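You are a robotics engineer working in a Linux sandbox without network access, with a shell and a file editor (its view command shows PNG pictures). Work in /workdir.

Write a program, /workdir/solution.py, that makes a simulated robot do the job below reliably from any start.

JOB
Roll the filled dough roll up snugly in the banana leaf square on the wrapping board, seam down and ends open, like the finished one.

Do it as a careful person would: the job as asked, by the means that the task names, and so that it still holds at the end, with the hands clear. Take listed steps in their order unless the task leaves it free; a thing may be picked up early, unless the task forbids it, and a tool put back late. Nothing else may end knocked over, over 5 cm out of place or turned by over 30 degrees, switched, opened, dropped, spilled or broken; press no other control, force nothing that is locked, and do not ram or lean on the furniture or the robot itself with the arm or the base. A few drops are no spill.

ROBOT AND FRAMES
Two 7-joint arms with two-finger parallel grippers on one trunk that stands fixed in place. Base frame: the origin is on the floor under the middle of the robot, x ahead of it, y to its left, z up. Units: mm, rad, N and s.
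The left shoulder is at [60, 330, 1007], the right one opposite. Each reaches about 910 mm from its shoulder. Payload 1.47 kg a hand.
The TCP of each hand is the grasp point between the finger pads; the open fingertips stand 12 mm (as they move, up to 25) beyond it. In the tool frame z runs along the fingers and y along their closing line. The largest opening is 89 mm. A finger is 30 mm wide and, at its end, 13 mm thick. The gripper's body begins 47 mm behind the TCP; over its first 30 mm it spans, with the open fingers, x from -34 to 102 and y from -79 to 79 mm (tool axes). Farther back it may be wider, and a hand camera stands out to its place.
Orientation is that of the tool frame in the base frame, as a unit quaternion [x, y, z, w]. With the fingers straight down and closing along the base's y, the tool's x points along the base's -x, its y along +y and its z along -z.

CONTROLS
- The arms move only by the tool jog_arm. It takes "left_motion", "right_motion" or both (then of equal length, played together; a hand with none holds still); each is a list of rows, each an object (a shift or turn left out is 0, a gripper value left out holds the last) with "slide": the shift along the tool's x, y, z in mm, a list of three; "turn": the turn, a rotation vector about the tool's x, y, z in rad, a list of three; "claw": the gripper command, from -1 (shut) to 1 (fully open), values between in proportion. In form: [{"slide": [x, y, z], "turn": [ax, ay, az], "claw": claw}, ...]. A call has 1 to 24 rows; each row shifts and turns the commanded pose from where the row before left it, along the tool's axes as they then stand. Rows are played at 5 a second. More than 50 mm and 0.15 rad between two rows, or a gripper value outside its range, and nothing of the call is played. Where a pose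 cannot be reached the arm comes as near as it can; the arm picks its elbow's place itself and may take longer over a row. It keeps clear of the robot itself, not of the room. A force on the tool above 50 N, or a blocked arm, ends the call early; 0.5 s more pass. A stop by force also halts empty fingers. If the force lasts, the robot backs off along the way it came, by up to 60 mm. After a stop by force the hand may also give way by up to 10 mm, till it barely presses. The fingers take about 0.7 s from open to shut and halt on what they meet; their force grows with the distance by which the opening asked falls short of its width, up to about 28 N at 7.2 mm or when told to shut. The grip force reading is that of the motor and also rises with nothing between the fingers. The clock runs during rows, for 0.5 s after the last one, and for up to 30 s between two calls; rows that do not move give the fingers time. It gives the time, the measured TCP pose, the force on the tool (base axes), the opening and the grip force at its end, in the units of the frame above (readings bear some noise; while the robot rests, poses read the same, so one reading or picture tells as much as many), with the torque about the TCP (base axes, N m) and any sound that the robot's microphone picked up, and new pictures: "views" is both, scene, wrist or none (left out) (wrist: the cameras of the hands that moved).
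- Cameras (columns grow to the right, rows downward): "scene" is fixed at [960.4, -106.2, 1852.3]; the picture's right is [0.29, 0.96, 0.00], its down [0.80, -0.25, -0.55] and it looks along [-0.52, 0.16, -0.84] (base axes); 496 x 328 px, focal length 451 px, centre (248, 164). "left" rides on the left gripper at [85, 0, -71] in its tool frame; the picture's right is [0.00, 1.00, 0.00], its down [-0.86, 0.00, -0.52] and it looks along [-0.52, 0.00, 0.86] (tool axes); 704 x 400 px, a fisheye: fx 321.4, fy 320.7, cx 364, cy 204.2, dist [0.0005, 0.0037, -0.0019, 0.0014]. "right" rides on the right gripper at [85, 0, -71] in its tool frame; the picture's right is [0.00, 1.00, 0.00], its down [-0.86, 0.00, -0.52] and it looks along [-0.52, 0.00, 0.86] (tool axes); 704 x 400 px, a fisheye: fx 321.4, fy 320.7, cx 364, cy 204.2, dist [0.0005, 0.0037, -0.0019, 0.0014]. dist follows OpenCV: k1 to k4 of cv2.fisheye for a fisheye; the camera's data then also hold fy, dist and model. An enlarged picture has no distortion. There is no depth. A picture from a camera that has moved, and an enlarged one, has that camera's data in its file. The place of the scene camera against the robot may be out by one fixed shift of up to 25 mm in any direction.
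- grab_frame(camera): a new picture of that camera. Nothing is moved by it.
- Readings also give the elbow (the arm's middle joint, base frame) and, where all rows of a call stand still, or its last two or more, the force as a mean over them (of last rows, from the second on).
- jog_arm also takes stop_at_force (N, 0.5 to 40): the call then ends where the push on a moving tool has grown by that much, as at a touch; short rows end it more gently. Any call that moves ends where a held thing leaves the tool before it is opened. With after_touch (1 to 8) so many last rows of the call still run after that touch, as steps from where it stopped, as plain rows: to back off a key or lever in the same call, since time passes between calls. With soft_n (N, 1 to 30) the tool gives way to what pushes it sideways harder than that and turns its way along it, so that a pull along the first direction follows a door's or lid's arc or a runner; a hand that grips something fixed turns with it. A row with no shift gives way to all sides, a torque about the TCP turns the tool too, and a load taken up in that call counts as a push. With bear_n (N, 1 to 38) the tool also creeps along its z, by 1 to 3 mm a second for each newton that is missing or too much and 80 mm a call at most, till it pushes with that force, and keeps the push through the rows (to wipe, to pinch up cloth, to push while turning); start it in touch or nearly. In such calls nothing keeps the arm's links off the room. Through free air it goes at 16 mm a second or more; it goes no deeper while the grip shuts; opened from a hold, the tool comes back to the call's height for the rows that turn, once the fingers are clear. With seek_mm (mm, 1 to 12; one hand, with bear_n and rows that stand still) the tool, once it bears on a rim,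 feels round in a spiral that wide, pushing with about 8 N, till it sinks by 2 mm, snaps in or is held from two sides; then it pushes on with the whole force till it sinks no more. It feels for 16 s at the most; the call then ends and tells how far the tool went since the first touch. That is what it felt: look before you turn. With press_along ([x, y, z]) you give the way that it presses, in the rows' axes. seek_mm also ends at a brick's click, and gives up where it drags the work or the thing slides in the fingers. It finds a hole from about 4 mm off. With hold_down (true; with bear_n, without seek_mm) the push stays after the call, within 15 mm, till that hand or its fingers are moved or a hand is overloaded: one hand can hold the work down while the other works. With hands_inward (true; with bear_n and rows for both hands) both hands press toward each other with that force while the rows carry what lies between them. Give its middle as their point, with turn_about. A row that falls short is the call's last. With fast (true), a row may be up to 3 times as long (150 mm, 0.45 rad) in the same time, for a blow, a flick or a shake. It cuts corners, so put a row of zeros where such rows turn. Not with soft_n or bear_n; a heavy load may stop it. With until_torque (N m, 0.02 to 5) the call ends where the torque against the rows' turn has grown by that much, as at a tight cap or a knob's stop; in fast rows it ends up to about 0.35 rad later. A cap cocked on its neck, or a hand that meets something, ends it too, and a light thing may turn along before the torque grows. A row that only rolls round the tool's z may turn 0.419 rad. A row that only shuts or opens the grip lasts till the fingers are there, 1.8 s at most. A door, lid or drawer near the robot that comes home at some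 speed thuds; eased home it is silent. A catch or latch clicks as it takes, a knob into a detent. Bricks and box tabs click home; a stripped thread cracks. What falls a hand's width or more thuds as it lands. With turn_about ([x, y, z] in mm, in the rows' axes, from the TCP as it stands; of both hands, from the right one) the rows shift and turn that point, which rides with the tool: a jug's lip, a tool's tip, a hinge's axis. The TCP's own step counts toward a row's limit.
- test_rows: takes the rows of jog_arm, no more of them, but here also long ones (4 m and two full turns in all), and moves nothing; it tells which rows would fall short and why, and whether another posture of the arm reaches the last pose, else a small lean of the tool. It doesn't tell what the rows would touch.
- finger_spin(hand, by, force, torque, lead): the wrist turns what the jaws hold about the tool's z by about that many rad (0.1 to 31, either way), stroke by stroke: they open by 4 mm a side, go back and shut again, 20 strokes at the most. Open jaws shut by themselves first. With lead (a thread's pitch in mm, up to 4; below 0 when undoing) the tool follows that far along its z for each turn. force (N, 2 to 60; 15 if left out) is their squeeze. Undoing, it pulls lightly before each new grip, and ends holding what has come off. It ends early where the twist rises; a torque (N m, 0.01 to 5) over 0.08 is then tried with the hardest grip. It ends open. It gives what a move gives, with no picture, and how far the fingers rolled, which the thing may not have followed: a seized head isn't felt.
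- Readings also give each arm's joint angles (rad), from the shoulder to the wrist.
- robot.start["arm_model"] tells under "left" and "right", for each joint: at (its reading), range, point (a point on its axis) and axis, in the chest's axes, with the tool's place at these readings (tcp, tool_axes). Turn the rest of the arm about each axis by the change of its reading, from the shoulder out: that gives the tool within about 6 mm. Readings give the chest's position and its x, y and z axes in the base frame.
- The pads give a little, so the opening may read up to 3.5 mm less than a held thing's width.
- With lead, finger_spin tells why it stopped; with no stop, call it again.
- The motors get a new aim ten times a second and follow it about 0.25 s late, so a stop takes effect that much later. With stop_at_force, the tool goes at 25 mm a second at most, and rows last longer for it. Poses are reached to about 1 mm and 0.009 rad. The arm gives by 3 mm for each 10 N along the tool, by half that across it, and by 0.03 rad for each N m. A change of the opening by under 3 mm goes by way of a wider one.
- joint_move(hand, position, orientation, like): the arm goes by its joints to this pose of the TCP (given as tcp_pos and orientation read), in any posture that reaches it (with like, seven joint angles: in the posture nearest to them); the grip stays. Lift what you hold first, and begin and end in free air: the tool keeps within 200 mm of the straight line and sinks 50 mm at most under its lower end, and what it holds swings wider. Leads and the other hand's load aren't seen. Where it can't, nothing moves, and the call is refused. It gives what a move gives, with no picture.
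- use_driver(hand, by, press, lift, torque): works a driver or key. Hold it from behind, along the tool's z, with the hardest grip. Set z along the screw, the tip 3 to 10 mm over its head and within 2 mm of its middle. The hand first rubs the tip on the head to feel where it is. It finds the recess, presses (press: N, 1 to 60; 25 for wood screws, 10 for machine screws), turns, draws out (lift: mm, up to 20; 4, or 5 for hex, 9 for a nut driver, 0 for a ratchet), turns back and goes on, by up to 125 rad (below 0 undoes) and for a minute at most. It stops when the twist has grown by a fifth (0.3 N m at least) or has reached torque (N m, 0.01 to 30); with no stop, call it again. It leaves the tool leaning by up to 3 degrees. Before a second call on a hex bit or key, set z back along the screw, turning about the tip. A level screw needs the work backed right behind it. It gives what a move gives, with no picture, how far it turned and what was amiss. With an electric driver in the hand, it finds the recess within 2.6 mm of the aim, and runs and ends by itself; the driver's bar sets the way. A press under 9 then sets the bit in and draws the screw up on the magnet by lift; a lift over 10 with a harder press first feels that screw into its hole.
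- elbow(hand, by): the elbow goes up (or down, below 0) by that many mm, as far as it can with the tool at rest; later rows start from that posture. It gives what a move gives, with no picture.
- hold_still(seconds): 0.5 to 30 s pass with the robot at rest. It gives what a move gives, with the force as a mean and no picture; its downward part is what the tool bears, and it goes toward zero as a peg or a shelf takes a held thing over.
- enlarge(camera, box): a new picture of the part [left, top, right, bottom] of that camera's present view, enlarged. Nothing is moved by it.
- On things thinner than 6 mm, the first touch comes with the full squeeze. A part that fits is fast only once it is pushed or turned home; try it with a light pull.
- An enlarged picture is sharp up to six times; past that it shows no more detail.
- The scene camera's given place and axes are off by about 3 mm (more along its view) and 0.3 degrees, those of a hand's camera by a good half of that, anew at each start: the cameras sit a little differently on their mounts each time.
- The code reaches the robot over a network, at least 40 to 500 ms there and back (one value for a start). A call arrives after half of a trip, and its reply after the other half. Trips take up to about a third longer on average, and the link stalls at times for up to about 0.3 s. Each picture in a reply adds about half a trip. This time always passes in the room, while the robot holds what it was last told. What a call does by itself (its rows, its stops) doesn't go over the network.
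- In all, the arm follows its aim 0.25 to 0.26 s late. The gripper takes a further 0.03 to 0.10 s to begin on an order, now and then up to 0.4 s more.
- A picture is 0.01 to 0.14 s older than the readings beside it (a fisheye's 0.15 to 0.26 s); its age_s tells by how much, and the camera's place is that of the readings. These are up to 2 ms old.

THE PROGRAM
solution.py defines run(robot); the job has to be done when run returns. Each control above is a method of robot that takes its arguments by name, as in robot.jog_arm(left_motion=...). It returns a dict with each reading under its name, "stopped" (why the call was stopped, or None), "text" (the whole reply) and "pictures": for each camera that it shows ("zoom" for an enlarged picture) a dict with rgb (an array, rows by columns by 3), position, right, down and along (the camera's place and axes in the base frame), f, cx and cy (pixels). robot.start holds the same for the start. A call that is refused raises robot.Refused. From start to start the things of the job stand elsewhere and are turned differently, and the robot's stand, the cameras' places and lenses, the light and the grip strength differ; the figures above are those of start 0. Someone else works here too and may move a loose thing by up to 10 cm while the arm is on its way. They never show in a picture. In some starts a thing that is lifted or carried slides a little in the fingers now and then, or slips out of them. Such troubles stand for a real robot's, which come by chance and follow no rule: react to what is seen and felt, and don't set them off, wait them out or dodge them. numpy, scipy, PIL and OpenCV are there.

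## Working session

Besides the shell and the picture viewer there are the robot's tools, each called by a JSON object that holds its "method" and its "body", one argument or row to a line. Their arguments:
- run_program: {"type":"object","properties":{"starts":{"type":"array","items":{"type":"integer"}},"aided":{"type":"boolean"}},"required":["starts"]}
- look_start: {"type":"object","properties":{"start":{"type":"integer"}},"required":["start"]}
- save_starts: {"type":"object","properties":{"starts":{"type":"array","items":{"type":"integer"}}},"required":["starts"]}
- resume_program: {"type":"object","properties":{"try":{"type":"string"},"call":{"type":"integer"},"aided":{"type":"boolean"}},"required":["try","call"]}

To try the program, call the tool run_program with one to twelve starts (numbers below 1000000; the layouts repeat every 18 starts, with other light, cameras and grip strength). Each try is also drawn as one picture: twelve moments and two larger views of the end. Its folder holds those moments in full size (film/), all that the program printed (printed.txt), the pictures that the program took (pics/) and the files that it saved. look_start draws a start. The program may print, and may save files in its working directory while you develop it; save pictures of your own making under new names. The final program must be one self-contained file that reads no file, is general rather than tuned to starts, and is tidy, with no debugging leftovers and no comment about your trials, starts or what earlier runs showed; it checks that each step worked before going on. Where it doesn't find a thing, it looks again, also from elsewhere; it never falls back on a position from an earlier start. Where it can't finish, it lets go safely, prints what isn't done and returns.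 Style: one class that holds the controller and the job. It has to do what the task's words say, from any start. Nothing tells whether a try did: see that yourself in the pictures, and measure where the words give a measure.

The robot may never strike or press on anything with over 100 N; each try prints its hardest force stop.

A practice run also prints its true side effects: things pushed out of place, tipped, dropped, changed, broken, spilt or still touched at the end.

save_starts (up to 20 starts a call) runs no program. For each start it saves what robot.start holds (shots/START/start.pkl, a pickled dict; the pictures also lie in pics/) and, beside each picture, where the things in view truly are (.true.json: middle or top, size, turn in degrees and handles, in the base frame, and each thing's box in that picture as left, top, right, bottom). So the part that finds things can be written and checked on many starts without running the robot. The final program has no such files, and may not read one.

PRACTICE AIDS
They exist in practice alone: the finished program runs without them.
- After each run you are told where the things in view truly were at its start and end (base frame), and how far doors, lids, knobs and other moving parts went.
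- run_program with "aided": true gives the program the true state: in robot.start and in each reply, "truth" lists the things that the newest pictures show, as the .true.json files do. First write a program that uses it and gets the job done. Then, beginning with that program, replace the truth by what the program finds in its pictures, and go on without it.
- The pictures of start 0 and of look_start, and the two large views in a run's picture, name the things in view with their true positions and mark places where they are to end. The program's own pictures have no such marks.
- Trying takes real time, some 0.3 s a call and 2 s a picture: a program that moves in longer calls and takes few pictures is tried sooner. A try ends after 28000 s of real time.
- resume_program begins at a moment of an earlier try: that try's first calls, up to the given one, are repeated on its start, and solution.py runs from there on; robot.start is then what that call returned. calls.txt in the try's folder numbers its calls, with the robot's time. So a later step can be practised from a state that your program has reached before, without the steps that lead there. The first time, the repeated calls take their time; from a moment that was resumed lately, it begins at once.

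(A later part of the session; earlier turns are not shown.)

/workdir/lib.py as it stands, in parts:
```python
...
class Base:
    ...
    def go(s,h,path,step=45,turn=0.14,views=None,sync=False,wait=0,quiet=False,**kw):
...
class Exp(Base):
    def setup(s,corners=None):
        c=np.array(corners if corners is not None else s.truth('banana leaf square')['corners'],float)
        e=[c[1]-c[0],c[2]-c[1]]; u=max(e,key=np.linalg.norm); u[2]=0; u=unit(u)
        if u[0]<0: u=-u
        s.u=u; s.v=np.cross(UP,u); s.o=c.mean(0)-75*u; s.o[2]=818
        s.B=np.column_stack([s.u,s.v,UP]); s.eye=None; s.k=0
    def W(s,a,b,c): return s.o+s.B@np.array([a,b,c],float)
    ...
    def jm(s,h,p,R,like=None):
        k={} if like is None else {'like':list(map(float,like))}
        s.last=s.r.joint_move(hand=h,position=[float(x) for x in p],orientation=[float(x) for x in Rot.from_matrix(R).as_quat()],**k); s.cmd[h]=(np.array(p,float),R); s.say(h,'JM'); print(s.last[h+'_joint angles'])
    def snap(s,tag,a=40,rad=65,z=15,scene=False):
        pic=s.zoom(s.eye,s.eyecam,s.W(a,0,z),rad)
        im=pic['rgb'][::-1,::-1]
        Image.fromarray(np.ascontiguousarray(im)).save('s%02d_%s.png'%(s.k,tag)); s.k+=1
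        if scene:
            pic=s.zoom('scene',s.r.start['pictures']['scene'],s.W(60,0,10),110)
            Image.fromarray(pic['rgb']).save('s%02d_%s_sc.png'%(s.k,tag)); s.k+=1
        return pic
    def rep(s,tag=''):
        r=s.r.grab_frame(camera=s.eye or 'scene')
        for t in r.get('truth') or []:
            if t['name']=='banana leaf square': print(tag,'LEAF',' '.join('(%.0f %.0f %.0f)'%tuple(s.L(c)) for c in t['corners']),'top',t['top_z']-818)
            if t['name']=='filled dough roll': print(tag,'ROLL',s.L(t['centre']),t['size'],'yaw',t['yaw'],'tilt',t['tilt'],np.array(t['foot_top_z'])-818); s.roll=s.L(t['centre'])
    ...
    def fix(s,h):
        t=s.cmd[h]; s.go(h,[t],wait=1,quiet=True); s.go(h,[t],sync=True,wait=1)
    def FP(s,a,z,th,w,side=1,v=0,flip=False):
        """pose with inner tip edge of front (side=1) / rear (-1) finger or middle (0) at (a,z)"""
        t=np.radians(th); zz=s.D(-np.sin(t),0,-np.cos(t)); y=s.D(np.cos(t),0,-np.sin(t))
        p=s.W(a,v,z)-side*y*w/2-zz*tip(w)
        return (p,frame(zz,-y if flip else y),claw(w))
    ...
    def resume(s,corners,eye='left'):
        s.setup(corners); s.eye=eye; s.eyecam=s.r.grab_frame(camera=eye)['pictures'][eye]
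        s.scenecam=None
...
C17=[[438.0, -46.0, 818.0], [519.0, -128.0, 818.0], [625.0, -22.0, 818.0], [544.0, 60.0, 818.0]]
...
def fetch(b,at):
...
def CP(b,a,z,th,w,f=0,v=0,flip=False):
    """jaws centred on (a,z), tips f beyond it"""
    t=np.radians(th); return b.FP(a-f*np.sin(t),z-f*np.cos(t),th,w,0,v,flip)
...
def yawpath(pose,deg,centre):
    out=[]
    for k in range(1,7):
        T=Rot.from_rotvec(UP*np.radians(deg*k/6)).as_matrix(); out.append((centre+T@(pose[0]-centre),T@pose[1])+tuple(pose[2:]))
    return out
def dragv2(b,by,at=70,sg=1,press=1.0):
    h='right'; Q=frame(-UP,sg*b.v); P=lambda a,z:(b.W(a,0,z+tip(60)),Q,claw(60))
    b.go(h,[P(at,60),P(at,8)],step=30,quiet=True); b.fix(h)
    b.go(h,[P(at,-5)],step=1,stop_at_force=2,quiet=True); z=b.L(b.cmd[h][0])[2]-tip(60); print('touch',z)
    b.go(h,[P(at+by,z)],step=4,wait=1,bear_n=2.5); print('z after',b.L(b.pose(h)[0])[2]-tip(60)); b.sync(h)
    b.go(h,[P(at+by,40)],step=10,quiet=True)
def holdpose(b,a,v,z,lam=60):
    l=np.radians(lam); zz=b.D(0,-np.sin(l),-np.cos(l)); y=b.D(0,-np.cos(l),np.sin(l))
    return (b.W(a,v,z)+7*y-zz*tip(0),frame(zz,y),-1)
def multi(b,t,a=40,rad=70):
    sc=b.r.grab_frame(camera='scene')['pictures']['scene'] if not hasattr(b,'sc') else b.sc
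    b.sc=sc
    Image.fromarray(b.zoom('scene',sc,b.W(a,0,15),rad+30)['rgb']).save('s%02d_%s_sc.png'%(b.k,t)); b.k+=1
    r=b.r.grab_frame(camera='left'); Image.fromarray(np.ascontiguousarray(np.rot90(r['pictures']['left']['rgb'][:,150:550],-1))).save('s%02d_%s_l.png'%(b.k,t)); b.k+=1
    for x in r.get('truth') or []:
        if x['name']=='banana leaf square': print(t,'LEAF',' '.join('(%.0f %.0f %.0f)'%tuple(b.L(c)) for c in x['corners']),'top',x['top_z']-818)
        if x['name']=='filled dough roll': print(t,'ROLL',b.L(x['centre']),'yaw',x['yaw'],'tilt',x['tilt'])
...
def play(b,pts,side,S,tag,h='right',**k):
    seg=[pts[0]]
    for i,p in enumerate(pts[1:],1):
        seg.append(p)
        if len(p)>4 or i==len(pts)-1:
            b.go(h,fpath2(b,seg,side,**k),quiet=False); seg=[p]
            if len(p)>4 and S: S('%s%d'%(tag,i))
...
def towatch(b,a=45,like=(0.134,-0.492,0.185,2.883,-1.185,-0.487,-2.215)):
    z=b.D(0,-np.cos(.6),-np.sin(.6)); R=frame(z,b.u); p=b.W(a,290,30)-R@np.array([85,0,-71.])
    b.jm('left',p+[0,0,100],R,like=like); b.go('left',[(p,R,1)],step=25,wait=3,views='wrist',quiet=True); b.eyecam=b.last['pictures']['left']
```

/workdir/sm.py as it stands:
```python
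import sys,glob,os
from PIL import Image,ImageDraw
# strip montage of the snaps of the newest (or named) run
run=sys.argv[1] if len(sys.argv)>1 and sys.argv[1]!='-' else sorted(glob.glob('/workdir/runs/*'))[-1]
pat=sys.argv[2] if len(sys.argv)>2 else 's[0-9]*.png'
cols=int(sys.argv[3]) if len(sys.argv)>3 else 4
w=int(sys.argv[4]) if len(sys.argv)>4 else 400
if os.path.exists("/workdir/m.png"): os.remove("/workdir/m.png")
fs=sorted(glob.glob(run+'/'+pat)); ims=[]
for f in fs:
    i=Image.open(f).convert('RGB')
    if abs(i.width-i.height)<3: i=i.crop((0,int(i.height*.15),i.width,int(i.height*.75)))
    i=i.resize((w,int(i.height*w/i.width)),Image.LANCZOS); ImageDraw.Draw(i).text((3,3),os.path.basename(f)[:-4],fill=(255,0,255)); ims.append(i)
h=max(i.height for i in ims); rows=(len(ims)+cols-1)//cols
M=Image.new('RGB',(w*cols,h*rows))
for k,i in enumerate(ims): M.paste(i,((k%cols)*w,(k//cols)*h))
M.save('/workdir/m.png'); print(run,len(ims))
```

{"method": "resume_program", "body": {
  "try": "024_start17",
  "call": 65,
  "aided": true
}}

```text
start 17: the program ran to its end; ended at 146 s after 47 calls; force stops 0; side effects: leaf square is still touched; picture: runs/025_start17/film.png
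truly, at the start (base frame, mm): banana leaf square middle [532.0, -34.0, 818.0]; filled dough roll middle [369.0, 200.0, 813.0], turned -43.0 degrees; wrapping board middle [534.0, -32.0, 809.0], turned -45.0 degrees; blue saucer middle [369.0, 200.0, 808.0], turned 137.0 degrees; finished leaf roll middle [710.0, -202.0, 815.0], turned -53.0 degrees; white saucer middle [711.0, -202.0, 808.0], turned 135.0 degrees; starch tub lid middle [622.0, 198.0, 897.0], turned 135.0 degrees; starch tub middle [622.0, 198.0, 850.0], turned 135.0 degrees; steel mixing bowl middle [544.0, 403.0, 845.0], turned 135.0 degrees
truly, at the end (base frame, mm): banana leaf square middle [512.0, -60.0, 828.0]; filled dough roll middle [518.0, -52.0, 827.0], turned 136.0 degrees; wrapping board middle [534.0, -32.0, 809.0], turned -45.0 degrees; blue saucer middle [369.0, 200.0, 808.0], turned 137.0 degrees; finished leaf roll middle [710.0, -202.0, 815.0], turned -53.0 degrees; white saucer middle [711.0, -202.0, 808.0], turned 135.0 degrees; starch tub lid middle [622.0, 198.0, 897.0], turned 135.0 degrees; starch tub middle [622.0, 198.0, 850.0], turned 135.0 degrees; steel mixing bowl middle [544.0, 403.0, 845.0], turned 135.0 degrees; bean tub lid middle [718.0, 315.0, 897.0], turned 135.0 degrees; bean tub middle [718.0, 315.0, 850.0], turned 135.0 degrees
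-0.054, 0.271, 2.908, -0.501, -0.792, 1.745]
 l t 97.3 err [-0.6  0.3 -0.3] rot [-0.1 -0.3  0. ] F [-0.1 -0.8  0.1] w 0.0 g 22.8
 l t 99.1 err [0.3 0.1 0.3] rot [-0.1 -0.3  0. ] F [-0.3 -0.3  0.9] w 0.0 g 22.8
free LEAF (-43 53 -4) (-42 -63 -4) (66 -62 8) (66 53 8) top 36.0
free ROLL [52.7 -3.2  9. ] yaw 137.0 tilt 9
 r t 105.6 err [ 0.5 -0.1  0.1] rot [-0.  -0.1  0.3] F [0.1 0.6 0.3] w 80.0 g 0.1
 r t 113.7 err [ 0.2 -0.6 -0.6] rot [-0.1 -0.   0.1] F [-1.1 -0.1 -0.2] w 80.0 g 0.1
b5 LEAF (21 53 24) (20 -63 22) (68 -62 7) (66 53 8) top 72.0
b5 ROLL [52.7 -3.2  9. ] yaw 138.0 tilt 7
 r t 115.9 err [ 0.1 -0.5 -1.3] rot [-0.1 -0.2  0.2] F [ 0.7 -0.3  0.4] w 80.0 g 0.1
b6 LEAF (23 52 17) (20 -63 12) (68 -62 7) (66 53 8) top 60.0
b6 ROLL [52.7 -3.2  9. ] yaw 138.0 tilt 7
 r t 117.5 err [-0.1  0.6 -1.8] rot [-0.1 -0.2  0.2] F [-0.7 -0.4  0.9] w 80.0 g 0.2
b7 LEAF (24 53 10) (23 -63 14) (70 -64 43) (66 53 8) top 62.0
b7 ROLL [52.7 -3.2  9. ] yaw 138.0 tilt 5
JM l t 127.2 err [-0.6  0.2  0.3] rot [ 0.1  0.1 -0.1] F [-0.  -0.4  0. ] w 0.0 g 22.8
[0.045, -0.41, 0.178, 2.883, -1.159, -0.565, -2.34]
 LEAF (24 53 12) (23 -63 14) (72 -65 35) (78 50 32) top 35.0
 ROLL [54.1 -3.2  9. ] [72.0, 26.0, 17.0] yaw 138.0 tilt 1 [ 0. 17.]
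 r t 132.2 err [-0.  -0.6 -0.5] rot [ 0.1 -0.1  0.2] F [0.4 0.2 0.3] w 80.0 g 0.1
 LEAF (25 53 13) (26 -63 11) (78 -64 16) (81 51 12) top 25.0
 ROLL [54.1 -3.2  9. ] [72.0, 26.0, 17.0] yaw 138.0 tilt 1 [ 0. 17.]
 r t 134.2 err [-0.5  0.4 -1.4] rot [ 0.1 -0.1  0.2] F [-0.6  0.1 -0.1] w 80.0 g 0.0
 LEAF (28 53 8) (28 -62 14) (87 -63 9) (88 52 6) top 21.0
 ROLL [54.1 -3.2  9. ] [72.0, 26.0, 17.0] yaw 138.0 tilt 1 [ 0. 17.]
 r t 137.8 err [-0.8  0.4 -0.3] rot [ 0.2 -0.2  0.2] F [-0.8  0.6 -1. ] w 8.0 g 0.1
 LEAF (27 53 14) (29 -63 15) (87 -63 8) (86 53 5) top 21.0
 ROLL [54.1 -3.2  9. ] [72.0, 26.0, 17.0] yaw 138.0 tilt 0 [ 0. 17.]
 r t 141.2 err [-0.1  0.4 -1.2] rot [0.  0.3 0.1] F [-0.2 -0.4  0.1] w 50.4 g 0.2
 LEAF (5 53 9) (8 -63 12) (72 -61 10) (71 53 10) top 41.0
 ROLL [54.1 -3.2  9. ] [72.0, 26.0, 17.0] yaw 138.0 tilt 1 [ 0. 17.]
 r t 143.6 err [ 0.8 -0.1 -1.3] rot [-0.   0.4  0.1] F [0.4 0.8 0.3] w 45.0 g 0.0
 LEAF (5 53 7) (4 -62 6) (73 -60 14) (70 53 8) top 39.0
 ROLL [52.7 -3.2  9. ] [72.0, 26.0, 17.0] yaw 137.0 tilt 3 [-1. 18.]
 r t 145.6 err [ 0.7 -0.2 -1.6] rot [-0.1  0.2  0.1] F [-1.1  0.1  0.3] w 26.8 g 7.5
 LEAF (14 53 8) (12 -62 5) (70 -62 40) (67 53 11) top 42.0
 ROLL [52.7 -3.2  9. ] [72.0, 26.0, 17.0] yaw 136.0 tilt 8 [-1. 20.]
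```

```bash
cd /workdir && python sm.py - 's[0-9]*.png' 4 400
```

```text
/workdir/runs/025_start17 15
```

View /workdir/m.png

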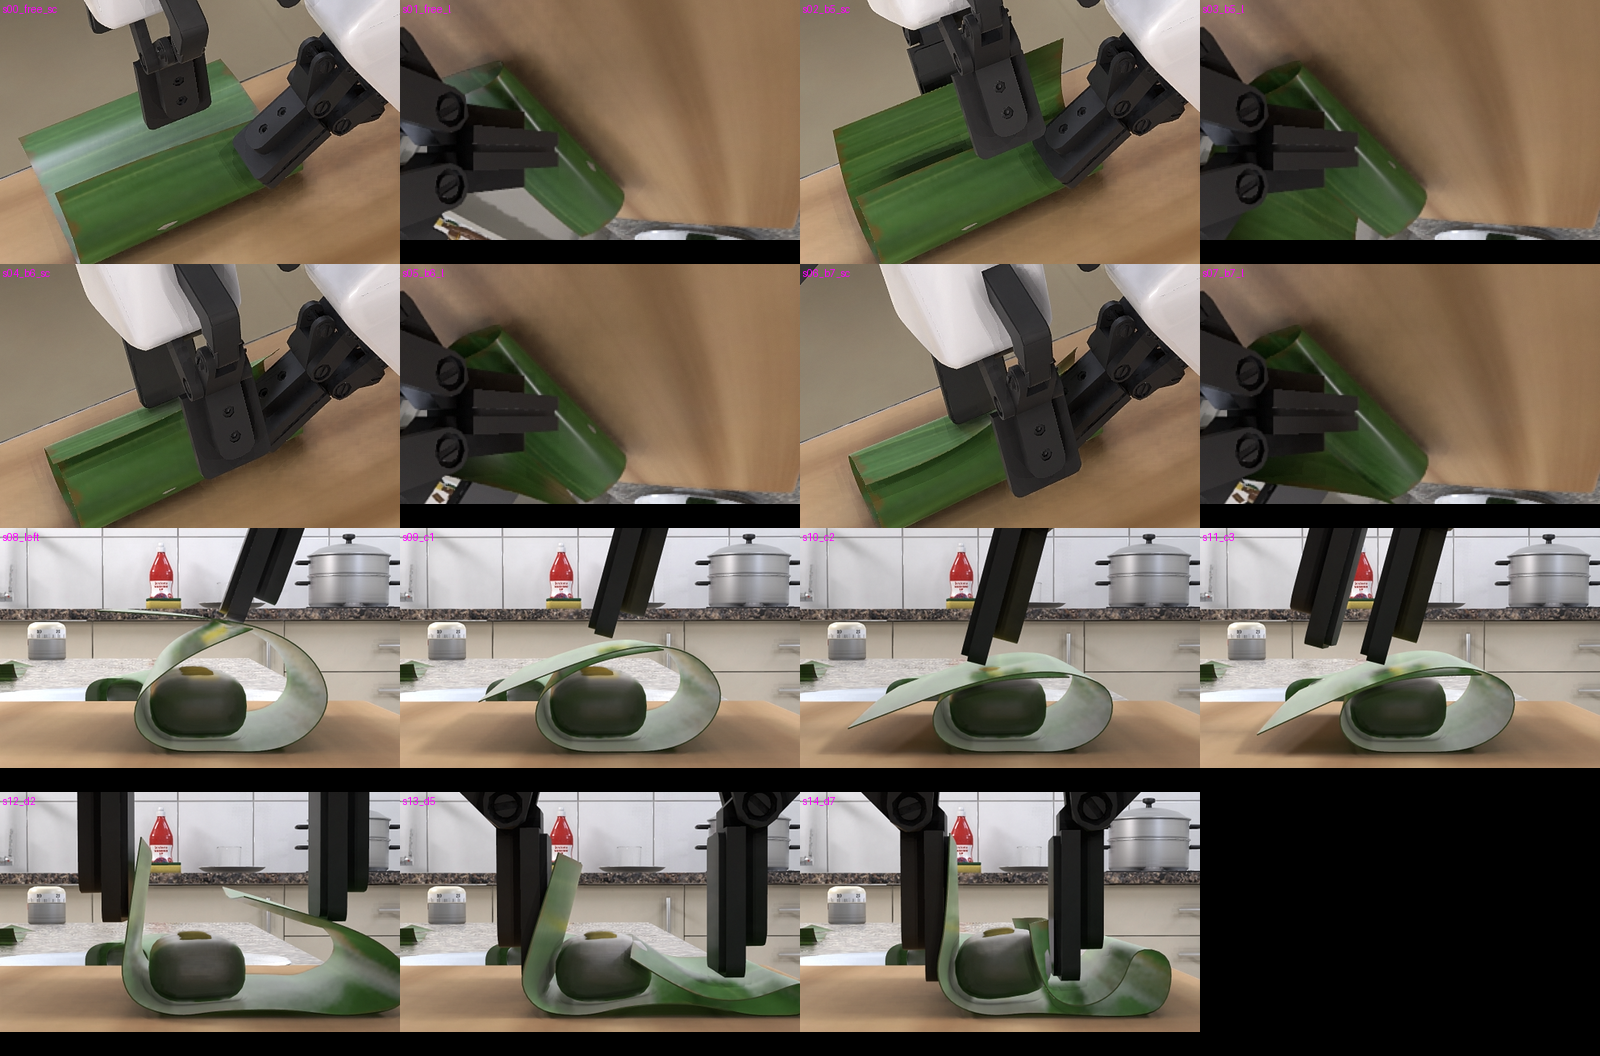

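```bash
cd /workdir && cat > e18.py <<'EOF'
def run(robot):
    b=Exp(robot); b.resume(C17); h='right'; c=52.5; F=dict(flip=True)
    def S(t,a=c,rad=50,z=18): b.snap(t,a=a,rad=rad,z=z); b.rep()
    M=lambda t: multi(b,t)
    b.cmd[h]=b.FP(52-4,19.5,0,70,1,**F)[:2]
    q=holdpose(b,c+12,130,100); JH=(0.2,-0.06,0.22,2.918,-0.457,-0.787,1.728)
    def pin(a,v,z):
        b.go('left',[holdpose(b,a,v,38)],step=15,quiet=True); b.fix('left'); b.go('left',[holdpose(b,a,v,z)],step=4,wait=1)
    b.jm('left',q[0],q[1],like=JH); pin(c+11,26,17.5)
    b.go(h,[b.FP(c-4,60,0,70,1,**F)],step=10,quiet=True); b.rep()
    b.go(h,[b.FP(-52,60,-20,80,-1,**F),b.FP(-50,10,-55,80,-1,**F),b.FP(-48,-8.5,-55,80,-1,**F)],step=20,quiet=True); b.fix(h)
    pts=[(-48,-8.5,-55,80),(-23,-8.5,-55,80),(-21,3,-55,80),(c-47,8,-55,80),(c-37,21,-45,80),(c-24,29,-30,80,1),(c-14,30,-20,80),(c-7,28,-20,80,1)]
    play(b,pts,-1,M,'b',v=-4,**F)
    b.go('left',[holdpose(b,c+20,32,22),holdpose(b,c+40,90,45)],step=8,quiet=True); b.go('left',[q],step=20,quiet=True)
    towatch(b,c); S('left')
    pts=[(c-7,28,-20,80),(c+2,25,-15,80,1),(c+10,20.5,-15,80,1),(c+16,17,-15,80,1)]
    play(b,pts,-1,S,'c',v=-4,**F)
EOF
cat lib.py e18.py > solution.py
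```

```text
(no output)
```

{"method": "resume_program", "body": {
  "try": "024_start17",
  "call": 65,
  "aided": true
}}

```text
start 17: the program ran to its end; ended at 136 s after 34 calls; force stops 0; side effects: leaf square is still touched; picture: runs/026_start17/film.png
truly, at the start (base frame, mm): banana leaf square middle [532.0, -34.0, 818.0]; filled dough roll middle [369.0, 200.0, 813.0], turned -43.0 degrees; wrapping board middle [534.0, -32.0, 809.0], turned -45.0 degrees; blue saucer middle [369.0, 200.0, 808.0], turned 137.0 degrees; finished leaf roll middle [710.0, -202.0, 815.0], turned -53.0 degrees; white saucer middle [711.0, -202.0, 808.0], turned 135.0 degrees; starch tub lid middle [622.0, 198.0, 897.0], turned 135.0 degrees; starch tub middle [622.0, 198.0, 850.0], turned 135.0 degrees; steel mixing bowl middle [544.0, 403.0, 845.0], turned 135.0 degrees
truly, at the end (base frame, mm): banana leaf square middle [531.0, -41.0, 827.0]; filled dough roll middle [521.0, -48.0, 827.0], turned 143.0 degrees; wrapping board middle [534.0, -32.0, 809.0], turned -45.0 degrees; blue saucer middle [369.0, 200.0, 808.0], turned 137.0 degrees; starch tub middle [622.0, 198.0, 850.0], turned 135.0 degrees; starch tub lid middle [622.0, 198.0, 897.0], turned 135.0 degrees; white saucer middle [711.0, -202.0, 808.0], turned 135.0 degrees; steel mixing bowl middle [544.0, 403.0, 845.0], turned 135.0 degrees; bean tub middle [718.0, 315.0, 850.0], turned 135.0 degrees; bean tub lid middle [718.0, 315.0, 897.0], turned 135.0 degrees
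JM l t 93.1 err [-0.1  0.2  0.1] rot [-0.1  0.1  0.1] F [-0.4 -0.   0.5] w 0.0 g 22.7
[0.044, -0.054, 0.353, 2.913, -0.49, -0.805, 1.742]
 l t 97.3 err [-0.7  0.6 -0.4] rot [-0.1 -0.  -0.2] F [-0.5 -0.9 -0.8] w 0.0 g 22.8
 l t 99.3 err [ 0.2  1.1 -0.1] rot [-0.1 -0.  -0.2] F [-0.8  0.6  0.8] w 0.0 g 22.5
 LEAF (-43 51 -4) (-41 -63 -3) (66 -62 9) (66 53 7) top 36.0
 r t 105.6 err [0.  0.5 0.1] rot [ 0.1 -0.  -0.2] F [0.1 0.6 0.3] w 80.1 g 0.1
 r t 113.7 err [-0.1 -0.2 -0.3] rot [-0.1 -0.1  0. ] F [-0.1  0.2 -0.6] w 80.1 g 0.1
b5 LEAF (5 46 79) (2 -68 70) (74 -60 6) (63 55 6) top 79.0
b5 ROLL [54.1 -3.2  9. ] yaw 143.0 tilt 1
 r t 116.1 err [ 0.2  0.6 -0.1] rot [-0.2  0.1 -0.2] F [ 0.3 -0.7 -0.1] w 80.1 g 0.0
b7 LEAF (30 51 17) (40 -64 12) (84 -63 62) (63 54 5) top 79.0
JM l t 126.0 err [0.  0.  0.2] rot [ 0.  -0.   0.1] F [-0.1 -0.3 -0.4] w 0.0 g 22.5
[0.04, -0.412, 0.182, 2.887, -1.147, -0.567, -2.351]
 LEAF (30 51 16) (40 -64 13) (96 -63 27) (92 51 14) top 34.0
 ROLL [54.8 -2.5  9. ] [72.0, 26.0, 17.0] yaw 143.0 tilt 1 [ 0. 17.]
 r t 131.1 err [-0.1  0.4 -0.6] rot [-0.2  0.   0.1] F [ 0.5  0.4 -0.5] w 80.1 g 0.1
 LEAF (33 51 13) (41 -64 13) (102 -65 11) (99 50 0) top 27.0
 ROLL [55.6 -3.2  9. ] [72.0, 26.0, 17.0] yaw 143.0 tilt 3 [ 0. 18.]
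 r t 133.2 err [ 0.1 -0.5 -0.1] rot [-0.1 -0.1  0.1] F [ 0.3 -0.4  0. ] w 80.1 g 0.2
 LEAF (35 51 13) (42 -63 8) (109 -61 3) (104 54 0) top 20.0
 ROLL [55.6 -3.2  9. ] [72.0, 26.0, 17.0] yaw 143.0 tilt 3 [-1. 18.]
 r t 135.0 err [ 0. -0.  2.] rot [-0.2  0.1  0.2] F [-1.4  0.7  4.5] w 80.4 g 0.7
 LEAF (38 51 10) (45 -63 12) (116 -60 0) (111 55 0) top 20.0
 ROLL [57.7 -2.5  9. ] [72.0, 26.0, 17.0] yaw 143.0 tilt 12 [-2. 20.]
```

```bash
cd /workdir && python sm.py - 's[0-9]*.png' 4 400
```

```text
/workdir/runs/026_start17 8
```

View /workdir/m.png

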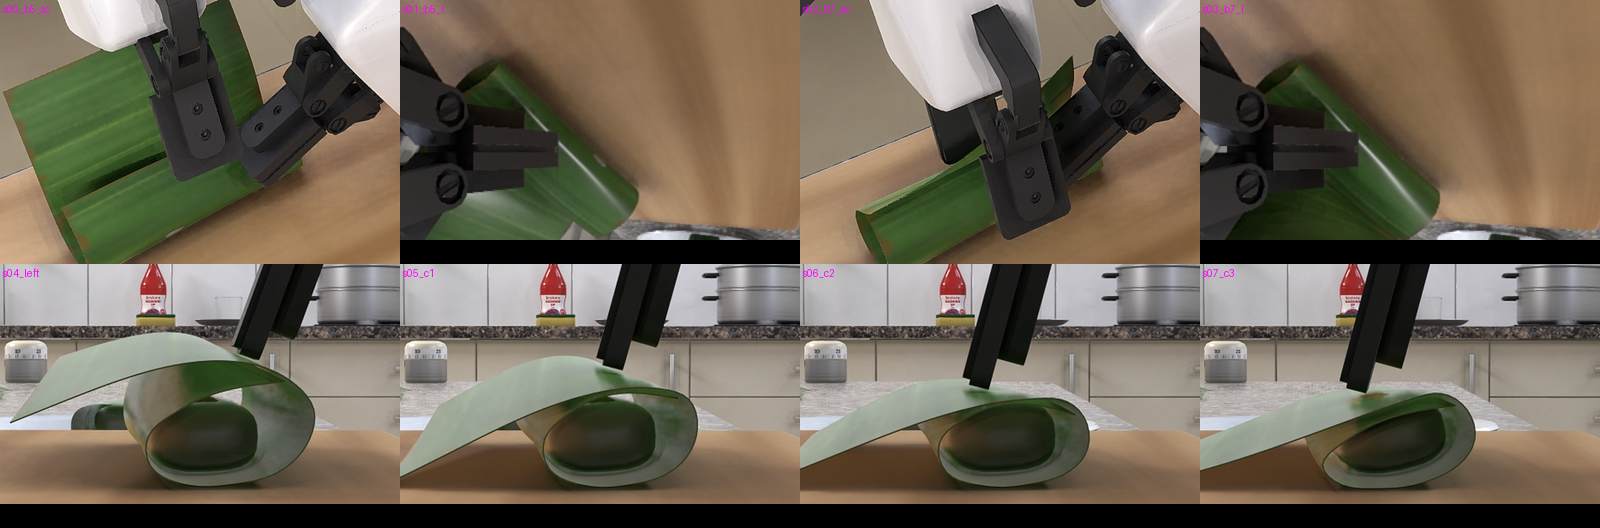

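```bash
cd /workdir && tail -2 runs/026_start17/calls.txt; cat > e19.py <<'EOF'
def run(robot):
    b=Exp(robot); b.resume(C17); h='right'; c=56.5; F=dict(flip=True)
    def S(t,a=c,rad=50,z=18): b.snap(t,a=a,rad=rad,z=z); b.rep()
    b.cmd[h]=b.FP(52.5+16,17,-15,80,-1,v=-4,**F)[:2]
    b.go(h,[b.FP(52.5+15,19,-15,80,-1,v=-4,**F)],quiet=True)
    q=holdpose(b,c,130,100); JH=(0.2,-0.06,0.22,2.918,-0.457,-0.787,1.728)
    def pin(a,v,z):
        b.go('left',[holdpose(b,a,v,38)],step=15,quiet=True); b.fix('left'); b.go('left',[holdpose(b,a,v,z)],step=4,wait=1)
    b.go('left',[(b.cmd['left'][0]+[0,0,100],b.cmd['left'][1],-1)],quiet=True)
    b.jm('left',q[0],q[1],like=JH); pin(c,28,18)
    b.go(h,[b.FP(52.5+15,40,-15,80,-1,v=-4,**F),b.FP(c+20,40,0,50,1,v=-4,**F)],step=10,quiet=True); b.fix(h); multi(b,'pinned')
    play(b,[(c+20,40,0,50),(c+20,17,0,50),(c+17.5,10,0,50),(c+14.5,5.5,0,46),(c+14,5.5,0,31),(c+12.5,5.5,0,25)],1,None,'d',v=-4,**F)
    b.go('left',[holdpose(b,c,32,26),holdpose(b,c,90,50)],step=8,quiet=True); b.go('left',[q],step=20,quiet=True)
    towatch(b,10); S('clamp')
    P=lambda a,z:CP(b,a,z,0,25,v=-4,**F)
    b.go(h,[P(c,20),P(20,36)],step=5,wait=1); S('up',25,55)
    b.go(h,[P(-55,36)],step=8,wait=1); S('back',-40,55)
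    b.go(h,[P(-55,9)],step=4,wait=1); S('low',-35,55,5)
    b.go(h,[P(-30,9)],step=3,wait=1); S('t1',-25,50,5)
    b.go(h,[P(-15,9)],step=3,wait=1); S('t2',-15,50,5)
    b.go(h,[P(20,8)],step=3,wait=1); S('t3',20,50,10)
    b.go(h,[P(40,8),P(43,5.5)],step=3,wait=1); S('set',43,45,12)
    b.go(h,[CP(b,43,5.5,0,44,v=-4,**F)],wait=3); S('open',43,45,12)
    b.go(h,[CP(b,43,70,0,44,v=-4,**F)],step=8); b.r.hold_still(seconds=3); S('end',43,45,12); multi(b,'end')
EOF
cat lib.py e19.py > solution.py
```

```text
98 135.1 s enlarge
99 135.6 s grab_frame
```

{"method": "resume_program", "body": {
  "try": "026_start17",
  "call": 99,
  "aided": true
}}

```text
start 17: the program ran to its end; ended at 201 s after 51 calls; force stops 0; side effects: none; picture: runs/027_start17/film.png
truly, at the start (base frame, mm): banana leaf square middle [532.0, -34.0, 818.0]; filled dough roll middle [369.0, 200.0, 813.0], turned -43.0 degrees; wrapping board middle [534.0, -32.0, 809.0], turned -45.0 degrees; blue saucer middle [369.0, 200.0, 808.0], turned 137.0 degrees; finished leaf roll middle [710.0, -202.0, 815.0], turned -53.0 degrees; white saucer middle [711.0, -202.0, 808.0], turned 135.0 degrees; starch tub lid middle [622.0, 198.0, 897.0], turned 135.0 degrees; starch tub middle [622.0, 198.0, 850.0], turned 135.0 degrees; steel mixing bowl middle [544.0, 403.0, 845.0], turned 135.0 degrees
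truly, at the end (base frame, mm): banana leaf square middle [512.0, -61.0, 828.0]; filled dough roll middle [510.0, -59.0, 827.0], turned 135.0 degrees; wrapping board middle [534.0, -32.0, 809.0], turned -45.0 degrees; blue saucer middle [369.0, 200.0, 808.0], turned 137.0 degrees; finished leaf roll middle [710.0, -202.0, 815.0], turned -53.0 degrees; white saucer middle [711.0, -202.0, 808.0], turned 135.0 degrees; starch tub lid middle [622.0, 198.0, 897.0], turned 135.0 degrees; starch tub middle [622.0, 198.0, 850.0], turned 135.0 degrees; steel mixing bowl middle [544.0, 403.0, 845.0], turned 135.0 degrees; bean tub lid middle [718.0, 315.0, 897.0], turned 135.0 degrees; bean tub middle [718.0, 315.0, 850.0], turned 135.0 degrees
 [-0.3  0.3  0.3] w 50.0 g 0.0
pinned LEAF (39 53 12) (44 -63 14) (111 -63 3) (112 52 0) top 24.0
 r t 157.2 err [-0.5  0.5 -0.2] rot [ 0.  0. -0.] F [-0.8 -0.1  0.7] w 27.2 g 5.9
JM l t 166.3 err [ 0.2  0.2 -0.2] rot [ 0.   0.1 -0.1] F [1.1 0.4 0.1] w 0.1 g 22.7
[0.021, -0.511, 0.36, 2.925, -1.066, -0.541, -2.251]
 LEAF (39 -60 8) (102 -63 0) (109 51 0) (39 54 10) top 25.0
 ROLL [56.3 -2.5 10. ] [72.0, 26.0, 17.0] yaw 135.0 tilt 13 [-2. 22.]
 r t 173.1 err [ 0.1  0.3 -0.7] rot [ 0.  -0.1 -0. ] F [ 0.8 -0.2 -0.7] w 27.2 g 5.1
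 LEAF (5 -61 38) (46 -64 4) (55 50 0) (5 53 40) top 55.0
 ROLL [19.5 -2.5 41. ] [72.0, 26.0, 17.0] yaw 135.0 tilt 13 [28. 53.]
 r t 176.5 err [ 0.  -0.4 -0.6] rot [ 0.  -0.1 -0. ] F [-0.7 -0.3  0. ] w 27.2 g 5.0
 LEAF (-70 -61 38) (-29 -65 4) (-21 49 -1) (-70 53 40) top 55.0
 ROLL [-54.8  -3.2  40. ] [72.0, 26.0, 17.0] yaw 135.0 tilt 13 [28. 52.]
 r t 179.2 err [-0.6  0.4 -0.8] rot [ 0.  -0.1 -0. ] F [-0.4 -0.  -0.6] w 27.2 g 5.4
 LEAF (-71 54 13) (-71 -60 11) (-17 -63 -14) (-17 51 -18) top 28.0
 ROLL [-55.5  -2.5  13. ] [72.0, 26.0, 17.0] yaw 135.0 tilt 13 [ 1. 26.]
 r t 182.3 err [-0.1 -0.4 -1.3] rot [ 0.  -0.1 -0. ] F [ 0.6 -0.3  0.2] w 27.2 g 5.4
 LEAF (-46 53 12) (-46 -61 10) (-17 -64 -18) (-15 52 10) top 28.0
 ROLL [-30.7  -3.2  13. ] [72.0, 26.0, 17.0] yaw 135.0 tilt 13 [ 1. 25.]
 r t 184.8 err [-0.1 -1.1 -1.2] rot [ 0.  -0.1 -0. ] F [-0.9 -0.4 -0.6] w 27.2 g 5.2
 LEAF (-31 53 12) (-31 -62 10) (-0 -63 12) (0 52 10) top 28.0
 ROLL [-15.9  -3.9  13. ] [72.0, 26.0, 17.0] yaw 135.0 tilt 13 [ 1. 25.]
 r t 188.5 err [-0.9 -0.2 -0.7] rot [ 0.  -0.1 -0. ] F [-0.5  0.6 -1.3] w 27.2 g 5.0
 LEAF (-2 51 0) (2 -65 0) (34 -62 11) (34 52 10) top 27.0
 ROLL [18.8 -3.2 12. ] [72.0, 26.0, 17.0] yaw 135.0 tilt 13 [ 0. 24.]
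 r t 191.7 err [ 0.6 -0.4 -0.5] rot [ 0.  -0.1 -0. ] F [-0.8 -1.1  2.8] w 27.2 g 5.9
 LEAF (19 51 0) (24 -64 0) (57 -63 9) (58 53 8) top 25.0
 ROLL [42.8 -3.2 10. ] [72.0, 26.0, 17.0] yaw 135.0 tilt 13 [-2. 22.]
 r t 193.7 err [ 0.6 -0.1 -1. ] rot [ 0.  -0.1 -0. ] F [ 0.7  0.  -0.1] w 44.2 g 0.0
 LEAF (20 51 0) (24 -64 0) (57 -63 9) (58 53 9) top 25.0
 ROLL [42.1 -2.5  9. ] [72.0, 26.0, 17.0] yaw 135.0 tilt 4 [ 0. 19.]
 r t 196.7 err [-0.7  0.2 -0.9] rot [ 0.  -0.1 -0. ] F [-0.  -0.4  1.1] w 44.2 g 0.1
 LEAF (20 51 0) (24 -64 0) (57 -63 9) (58 53 9) top 25.0
 ROLL [42.1 -2.5  9. ] [72.0, 26.0, 17.0] yaw 135.0 tilt 4 [ 0. 19.]
end LEAF (20 51 0) (24 -64 0) (57 -63 9) (58 53 9) top 25.0
end ROLL [42.1 -2.5  9. ] yaw 135.0 tilt 4
```

```bash
cd /workdir && python sm.py - 's[0-9]*.png' 4 400
```

```text
/workdir/runs/027_start17 14
```

View /workdir/m.png

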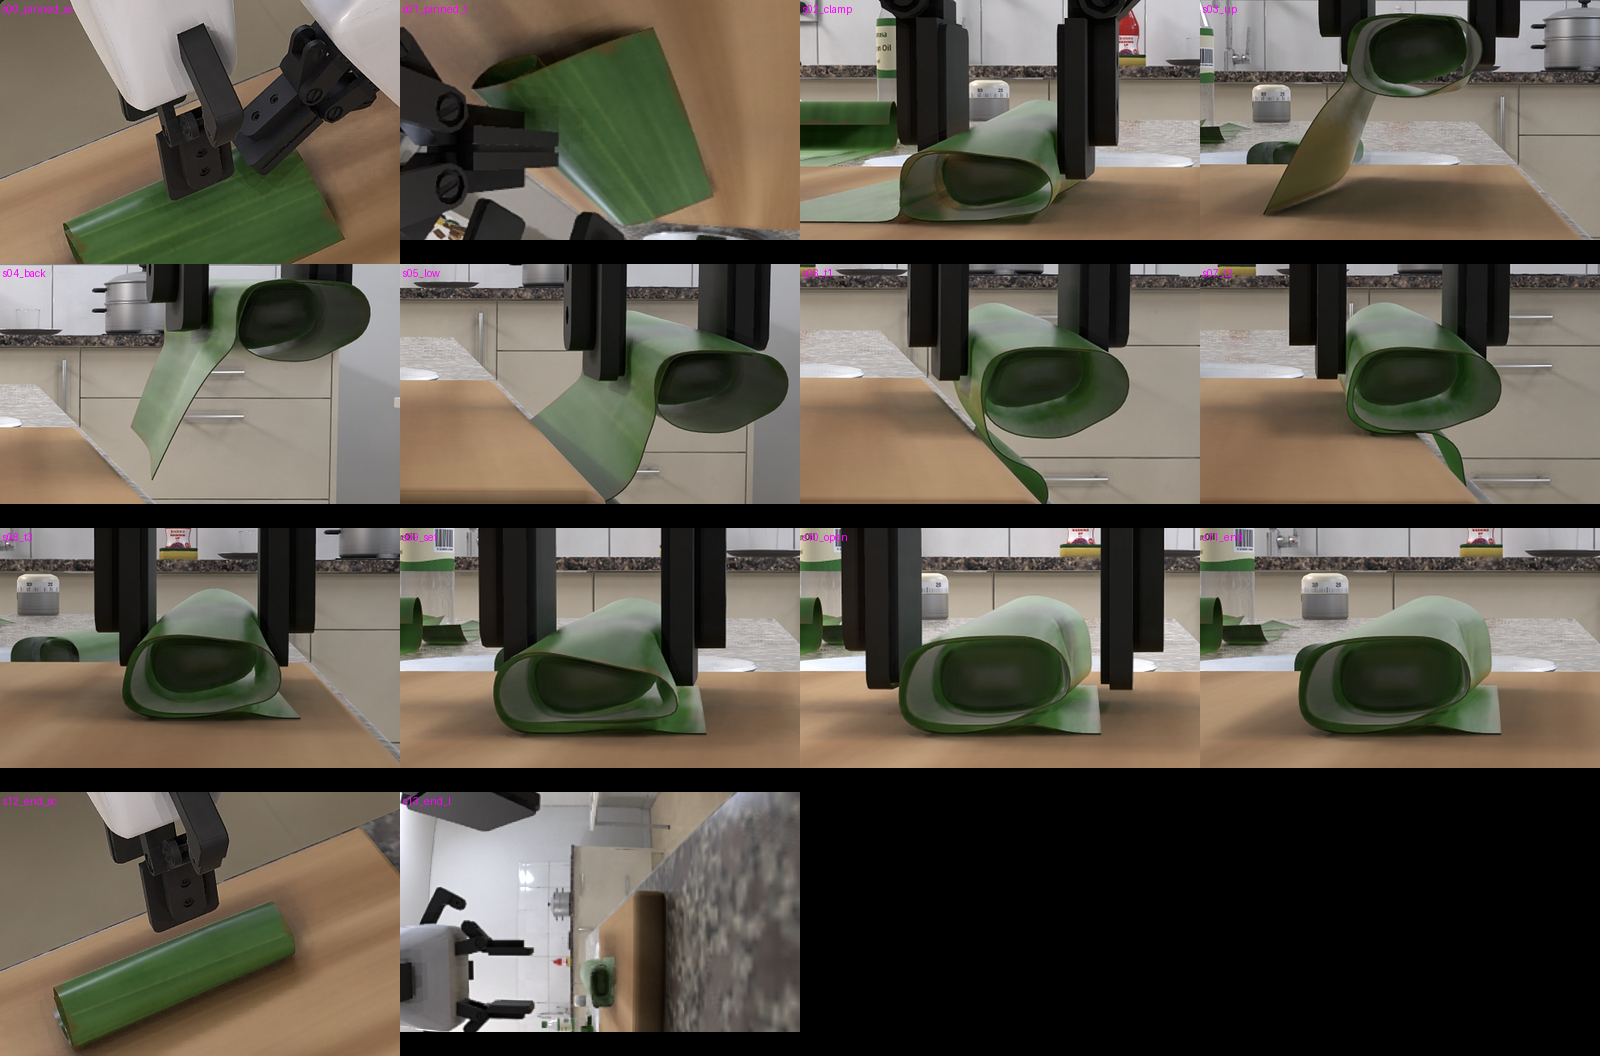

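```bash
cd /workdir && cat >> lib.py <<'EOF'
JH=(0.2,-0.06,0.22,2.918,-0.457,-0.787,1.728)
def topin(b,a):
    q=holdpose(b,a,130,100)
    b.go('left',[(b.cmd['left'][0]+[0,0,100],b.cmd['left'][1],-1)],quiet=True); b.jm('left',q[0],q[1],like=JH)
def pin(b,a,v,z):
    b.go('left',[holdpose(b,a,v,38)],step=15,quiet=True); b.fix('left'); b.go('left',[holdpose(b,a,v,z)],step=4,wait=1)
EOF
cat > e20.py <<'EOF'
def run(robot):
    b=Exp(robot); b.setup(C17); h='right'; F=dict(flip=True)
    def S(t,a=None,rad=55,z=18): b.snap(t,a=c if a is None else a,rad=rad,z=z); b.rep()
    b.go('left',[(np.array([330,520,1150.]),b.cmd['left'][1])],quiet=True)
    dragv2(b,-35,at=90,sg=-1)
    c=31
    fetch(b,c); towatch(b,40); b.rep(); c=b.roll[0]
    b.go(h,[b.FP(-52,60,-20,70,-1),b.FP(-50,10,-55,70,-1),b.FP(-48,-8.5,-55,70,-1)],step=20,quiet=True); b.fix(h)
    pts=[(-48,-8.5,-55,70),(-23,-8.5,-55,70),(-21,3,-55,70),(-12,9,-55,70),(c-35,9,-55,70),(c-28,8,-25,60,1),(c-24,2.5,0,46,1),(c-13.5,4.5,0,27),(c-11.5,4.5,0,23,1)]
    play(b,pts,-1,S,'a')
    c2=47; w=23
    b.go(h,[CP(b,c,6.5,0,w),CP(b,c2,6.5,0,w)],step=8,quiet=True)
    b.go(h,yawpath(CP(b,c2,6.5,0,w),-180,b.W(c2,0,0)),turn=.27,step=10,quiet=True)
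    b.go(h,[CP(b,c2,4.5,0,w,**F)],wait=1); c=c2; S('yaw')
    play(b,[(c+11.5,4.5,0,w),(c+15,4.5,0,40),(c+16,6,0,70),(c+17,19,0,70),(c+12,23,0,70,1),(c+2,21.5,0,70),(c-5,19.5,0,70,1)],1,S,'w',**F)
    c0=c; c=b.roll[0]
    topin(b,c+12); pin(b,c+11,26,17.5)
    b.go(h,[b.FP(c0-5,60,0,70,1,**F)],step=10,quiet=True); b.rep()
    b.go(h,[b.FP(-52,60,-20,80,-1,**F),b.FP(-50,10,-55,80,-1,**F),b.FP(-48,-8.5,-55,80,-1,**F)],step=20,quiet=True); b.fix(h)
    pts=[(-48,-8.5,-55,80),(-23,-8.5,-55,80),(-21,3,-55,80),(c-57,8,-55,80),(c-45,28,-45,80),(c-28,37,-30,80),(c-12,37,-20,80),(c-4,33,-20,80,1)]
    play(b,pts,-1,lambda t:b.rep(t),'b',**F)
    b.go('left',[holdpose(b,c+22,34,22),holdpose(b,c+40,90,45)],step=8,quiet=True); b.go('left',[holdpose(b,c+12,130,100)],step=20,quiet=True)
    towatch(b,c); S('left')
    pts=[(c-4,33,-20,80),(c+4,27,-15,80,1),(c+14,21,-15,80,1),(c+22,17,-15,80,1),(c+28,13,-15,80,1),(c+33,9,-15,80,1)]
    play(b,pts,-1,S,'c',**F)
EOF
cat lib.py e20.py > solution.py
```

```text
(no output)
```

{"method": "run_program", "body": {
  "starts": [17],
  "aided": true
}}

```text
start 17: the program crashed; ended at 79 s after 33 calls; force stops 0; side effects: leaf square is still touched; picture: runs/028_start17/film.png
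truly, at the start (base frame, mm): banana leaf square middle [532.0, -34.0, 818.0]; filled dough roll middle [369.0, 200.0, 813.0], turned -43.0 degrees; wrapping board middle [534.0, -32.0, 809.0], turned -45.0 degrees; blue saucer middle [369.0, 200.0, 808.0], turned 137.0 degrees; finished leaf roll middle [710.0, -202.0, 815.0], turned -53.0 degrees; white saucer middle [711.0, -202.0, 808.0], turned 135.0 degrees; starch tub lid middle [622.0, 198.0, 897.0], turned 135.0 degrees; starch tub middle [622.0, 198.0, 850.0], turned 135.0 degrees; steel mixing bowl middle [544.0, 403.0, 845.0], turned 135.0 degrees
truly, at the end (base frame, mm): banana leaf square middle [590.0, 24.0, 818.0]; filled dough roll middle [369.0, 198.0, 813.0], turned -39.0 degrees; wrapping board middle [534.0, -32.0, 809.0], turned -45.0 degrees; blue saucer middle [369.0, 200.0, 808.0], turned 137.0 degrees; starch tub middle [622.0, 198.0, 850.0], turned 135.0 degrees; starch tub lid middle [622.0, 198.0, 897.0], turned 135.0 degrees; finished leaf roll middle [710.0, -202.0, 815.0], turned -53.0 degrees; white saucer middle [711.0, -202.0, 808.0], turned 135.0 degrees; bean tub middle [718.0, 315.0, 850.0], turned 135.0 degrees; bean tub lid middle [718.0, 315.0, 897.0], turned 135.0 degrees; steel mixing bowl middle [544.0, 403.0, 845.0], turned 135.0 degrees
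 r t 9.2 err [0.6 0.4 0.1] rot [ 0.3 -0.1 -0.1] F [ 0.5 -0.6  0.8] w 60.3 g 0.0
STOP stopped in row 10 (right hand): the force on the tool changed by as mu
touch 0.6924948989628419
 r t 14.3 err [-0.2 -0.  -0.1] rot [-0.3 -0.  -0.1] F [ 0.7 -0.8  3. ] w 60.3 g 0.7
z after 0.5924948989628405
 r t 22.3 err [0.2 0.2 0.1] rot [ 0.1 -0.2  0.1] F [0.9 0.2 0.4] w 40.3 g 0.1
 r t 25.4 err [ 0.3  1.1 -0.2] rot [0.4 0.3 0.1] F [0.6 0.2 0.7] w 25.4 g 5.8
NOTE heard: thud
STOP stopped in row 3 (right hand): the held thing left the tool; the comma
 r t 30.0 err [-0.4  0.1 -0.4] rot [ 0.1  0.2 -0.1] F [-0.2  1.3  0.8] w 22.8 g 0.0
JM l t 57.0 err [ 0.2  0.2 -0.1] rot [ 0.  -0.3  0.2] F [0.  1.8 0.1] w 88.9 g 0.0
[0.082, -0.443, 0.197, 2.909, -1.096, -0.538, -2.356]
 LEAF (-37 57 -1) (-37 -58 -1) (113 -58 0) (113 57 0) top 0.0
 ROLL [124.1 279.   -5. ] [72.0, 26.0, 17.0] yaw -39.0 tilt 7 [-15.   5.]
 r t 65.5 err [ 0.1  0.3 -0.2] rot [0.4 0.1 0. ] F [-0.5  0.9  0.5] w 69.9 g 0.1
 r t 79.0 err [-0.5 -1.8  0.2] rot [ 0.3 -0.  -0.3] F [-0.2 -0.2 -0.4] w 60.1 g 0.1
Traceback (most recent call last):
  File "solution.py", line 231, in run
    play(b,pts,-1,S,'a')
    ~~~~^^^^^^^^^^^^^^^^
  File "solution.py", line 209, in play
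    if len(p)>4 and S: S('%s%d'%(tag,i))
                       ~^^^^^^^^^^^^^^^^
  File "solution.py", line 224, in S
    def S(t,a=None,rad=55,z=18): b.snap(t,a=c if a is None else a,rad=rad,z=z); b.rep()
                                 ~~~~~~^^^^^^^^^^^^^^^^^^^^^^^^^^^^^^^^^^^^^^^
  File "solution.py", line 88, in snap
    pic=s.zoom(s.eye,s.eyecam,s.W(a,0,z),rad)
  File "solution.py", line 67, in zoom
    return s.r.enlarge(camera=camname,box=box)['pictures']['zoom']
           ~~~~~~~~~~~^^^^^^^^^^^^^^^^^^^^^^^^
Refused: no such camera
```

```bash
cd /workdir && python sm.py - 's[0-9]*.png' 4 400; grep -E "LEAF|ROLL|NOTE|STOP" $(ls -d runs/* | tail -1)/printed.txt | cut -c1-110
```

```text
STOP stopped in row 10 (right hand): the force on the tool changed by as mu
NOTE heard: thud
STOP stopped in row 3 (right hand): the held thing left the tool; the comma
 LEAF (-37 57 -1) (-37 -58 -1) (113 -58 0) (113 57 0) top 0.0
 ROLL [124.1 279.   -5. ] [72.0, 26.0, 17.0] yaw -39.0 tilt 7 [-15.   5.]Traceback (most recent call last):
  File "/workdir/sm.py", line 14, in <module>
    h=max(i.height for i in ims); rows=(len(ims)+cols-1)//cols
ValueError: max() iterable argument is empty
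```

View /workdir/m.png

```text
The path /workdir/m.png does not exist. Please provide a valid path.
```

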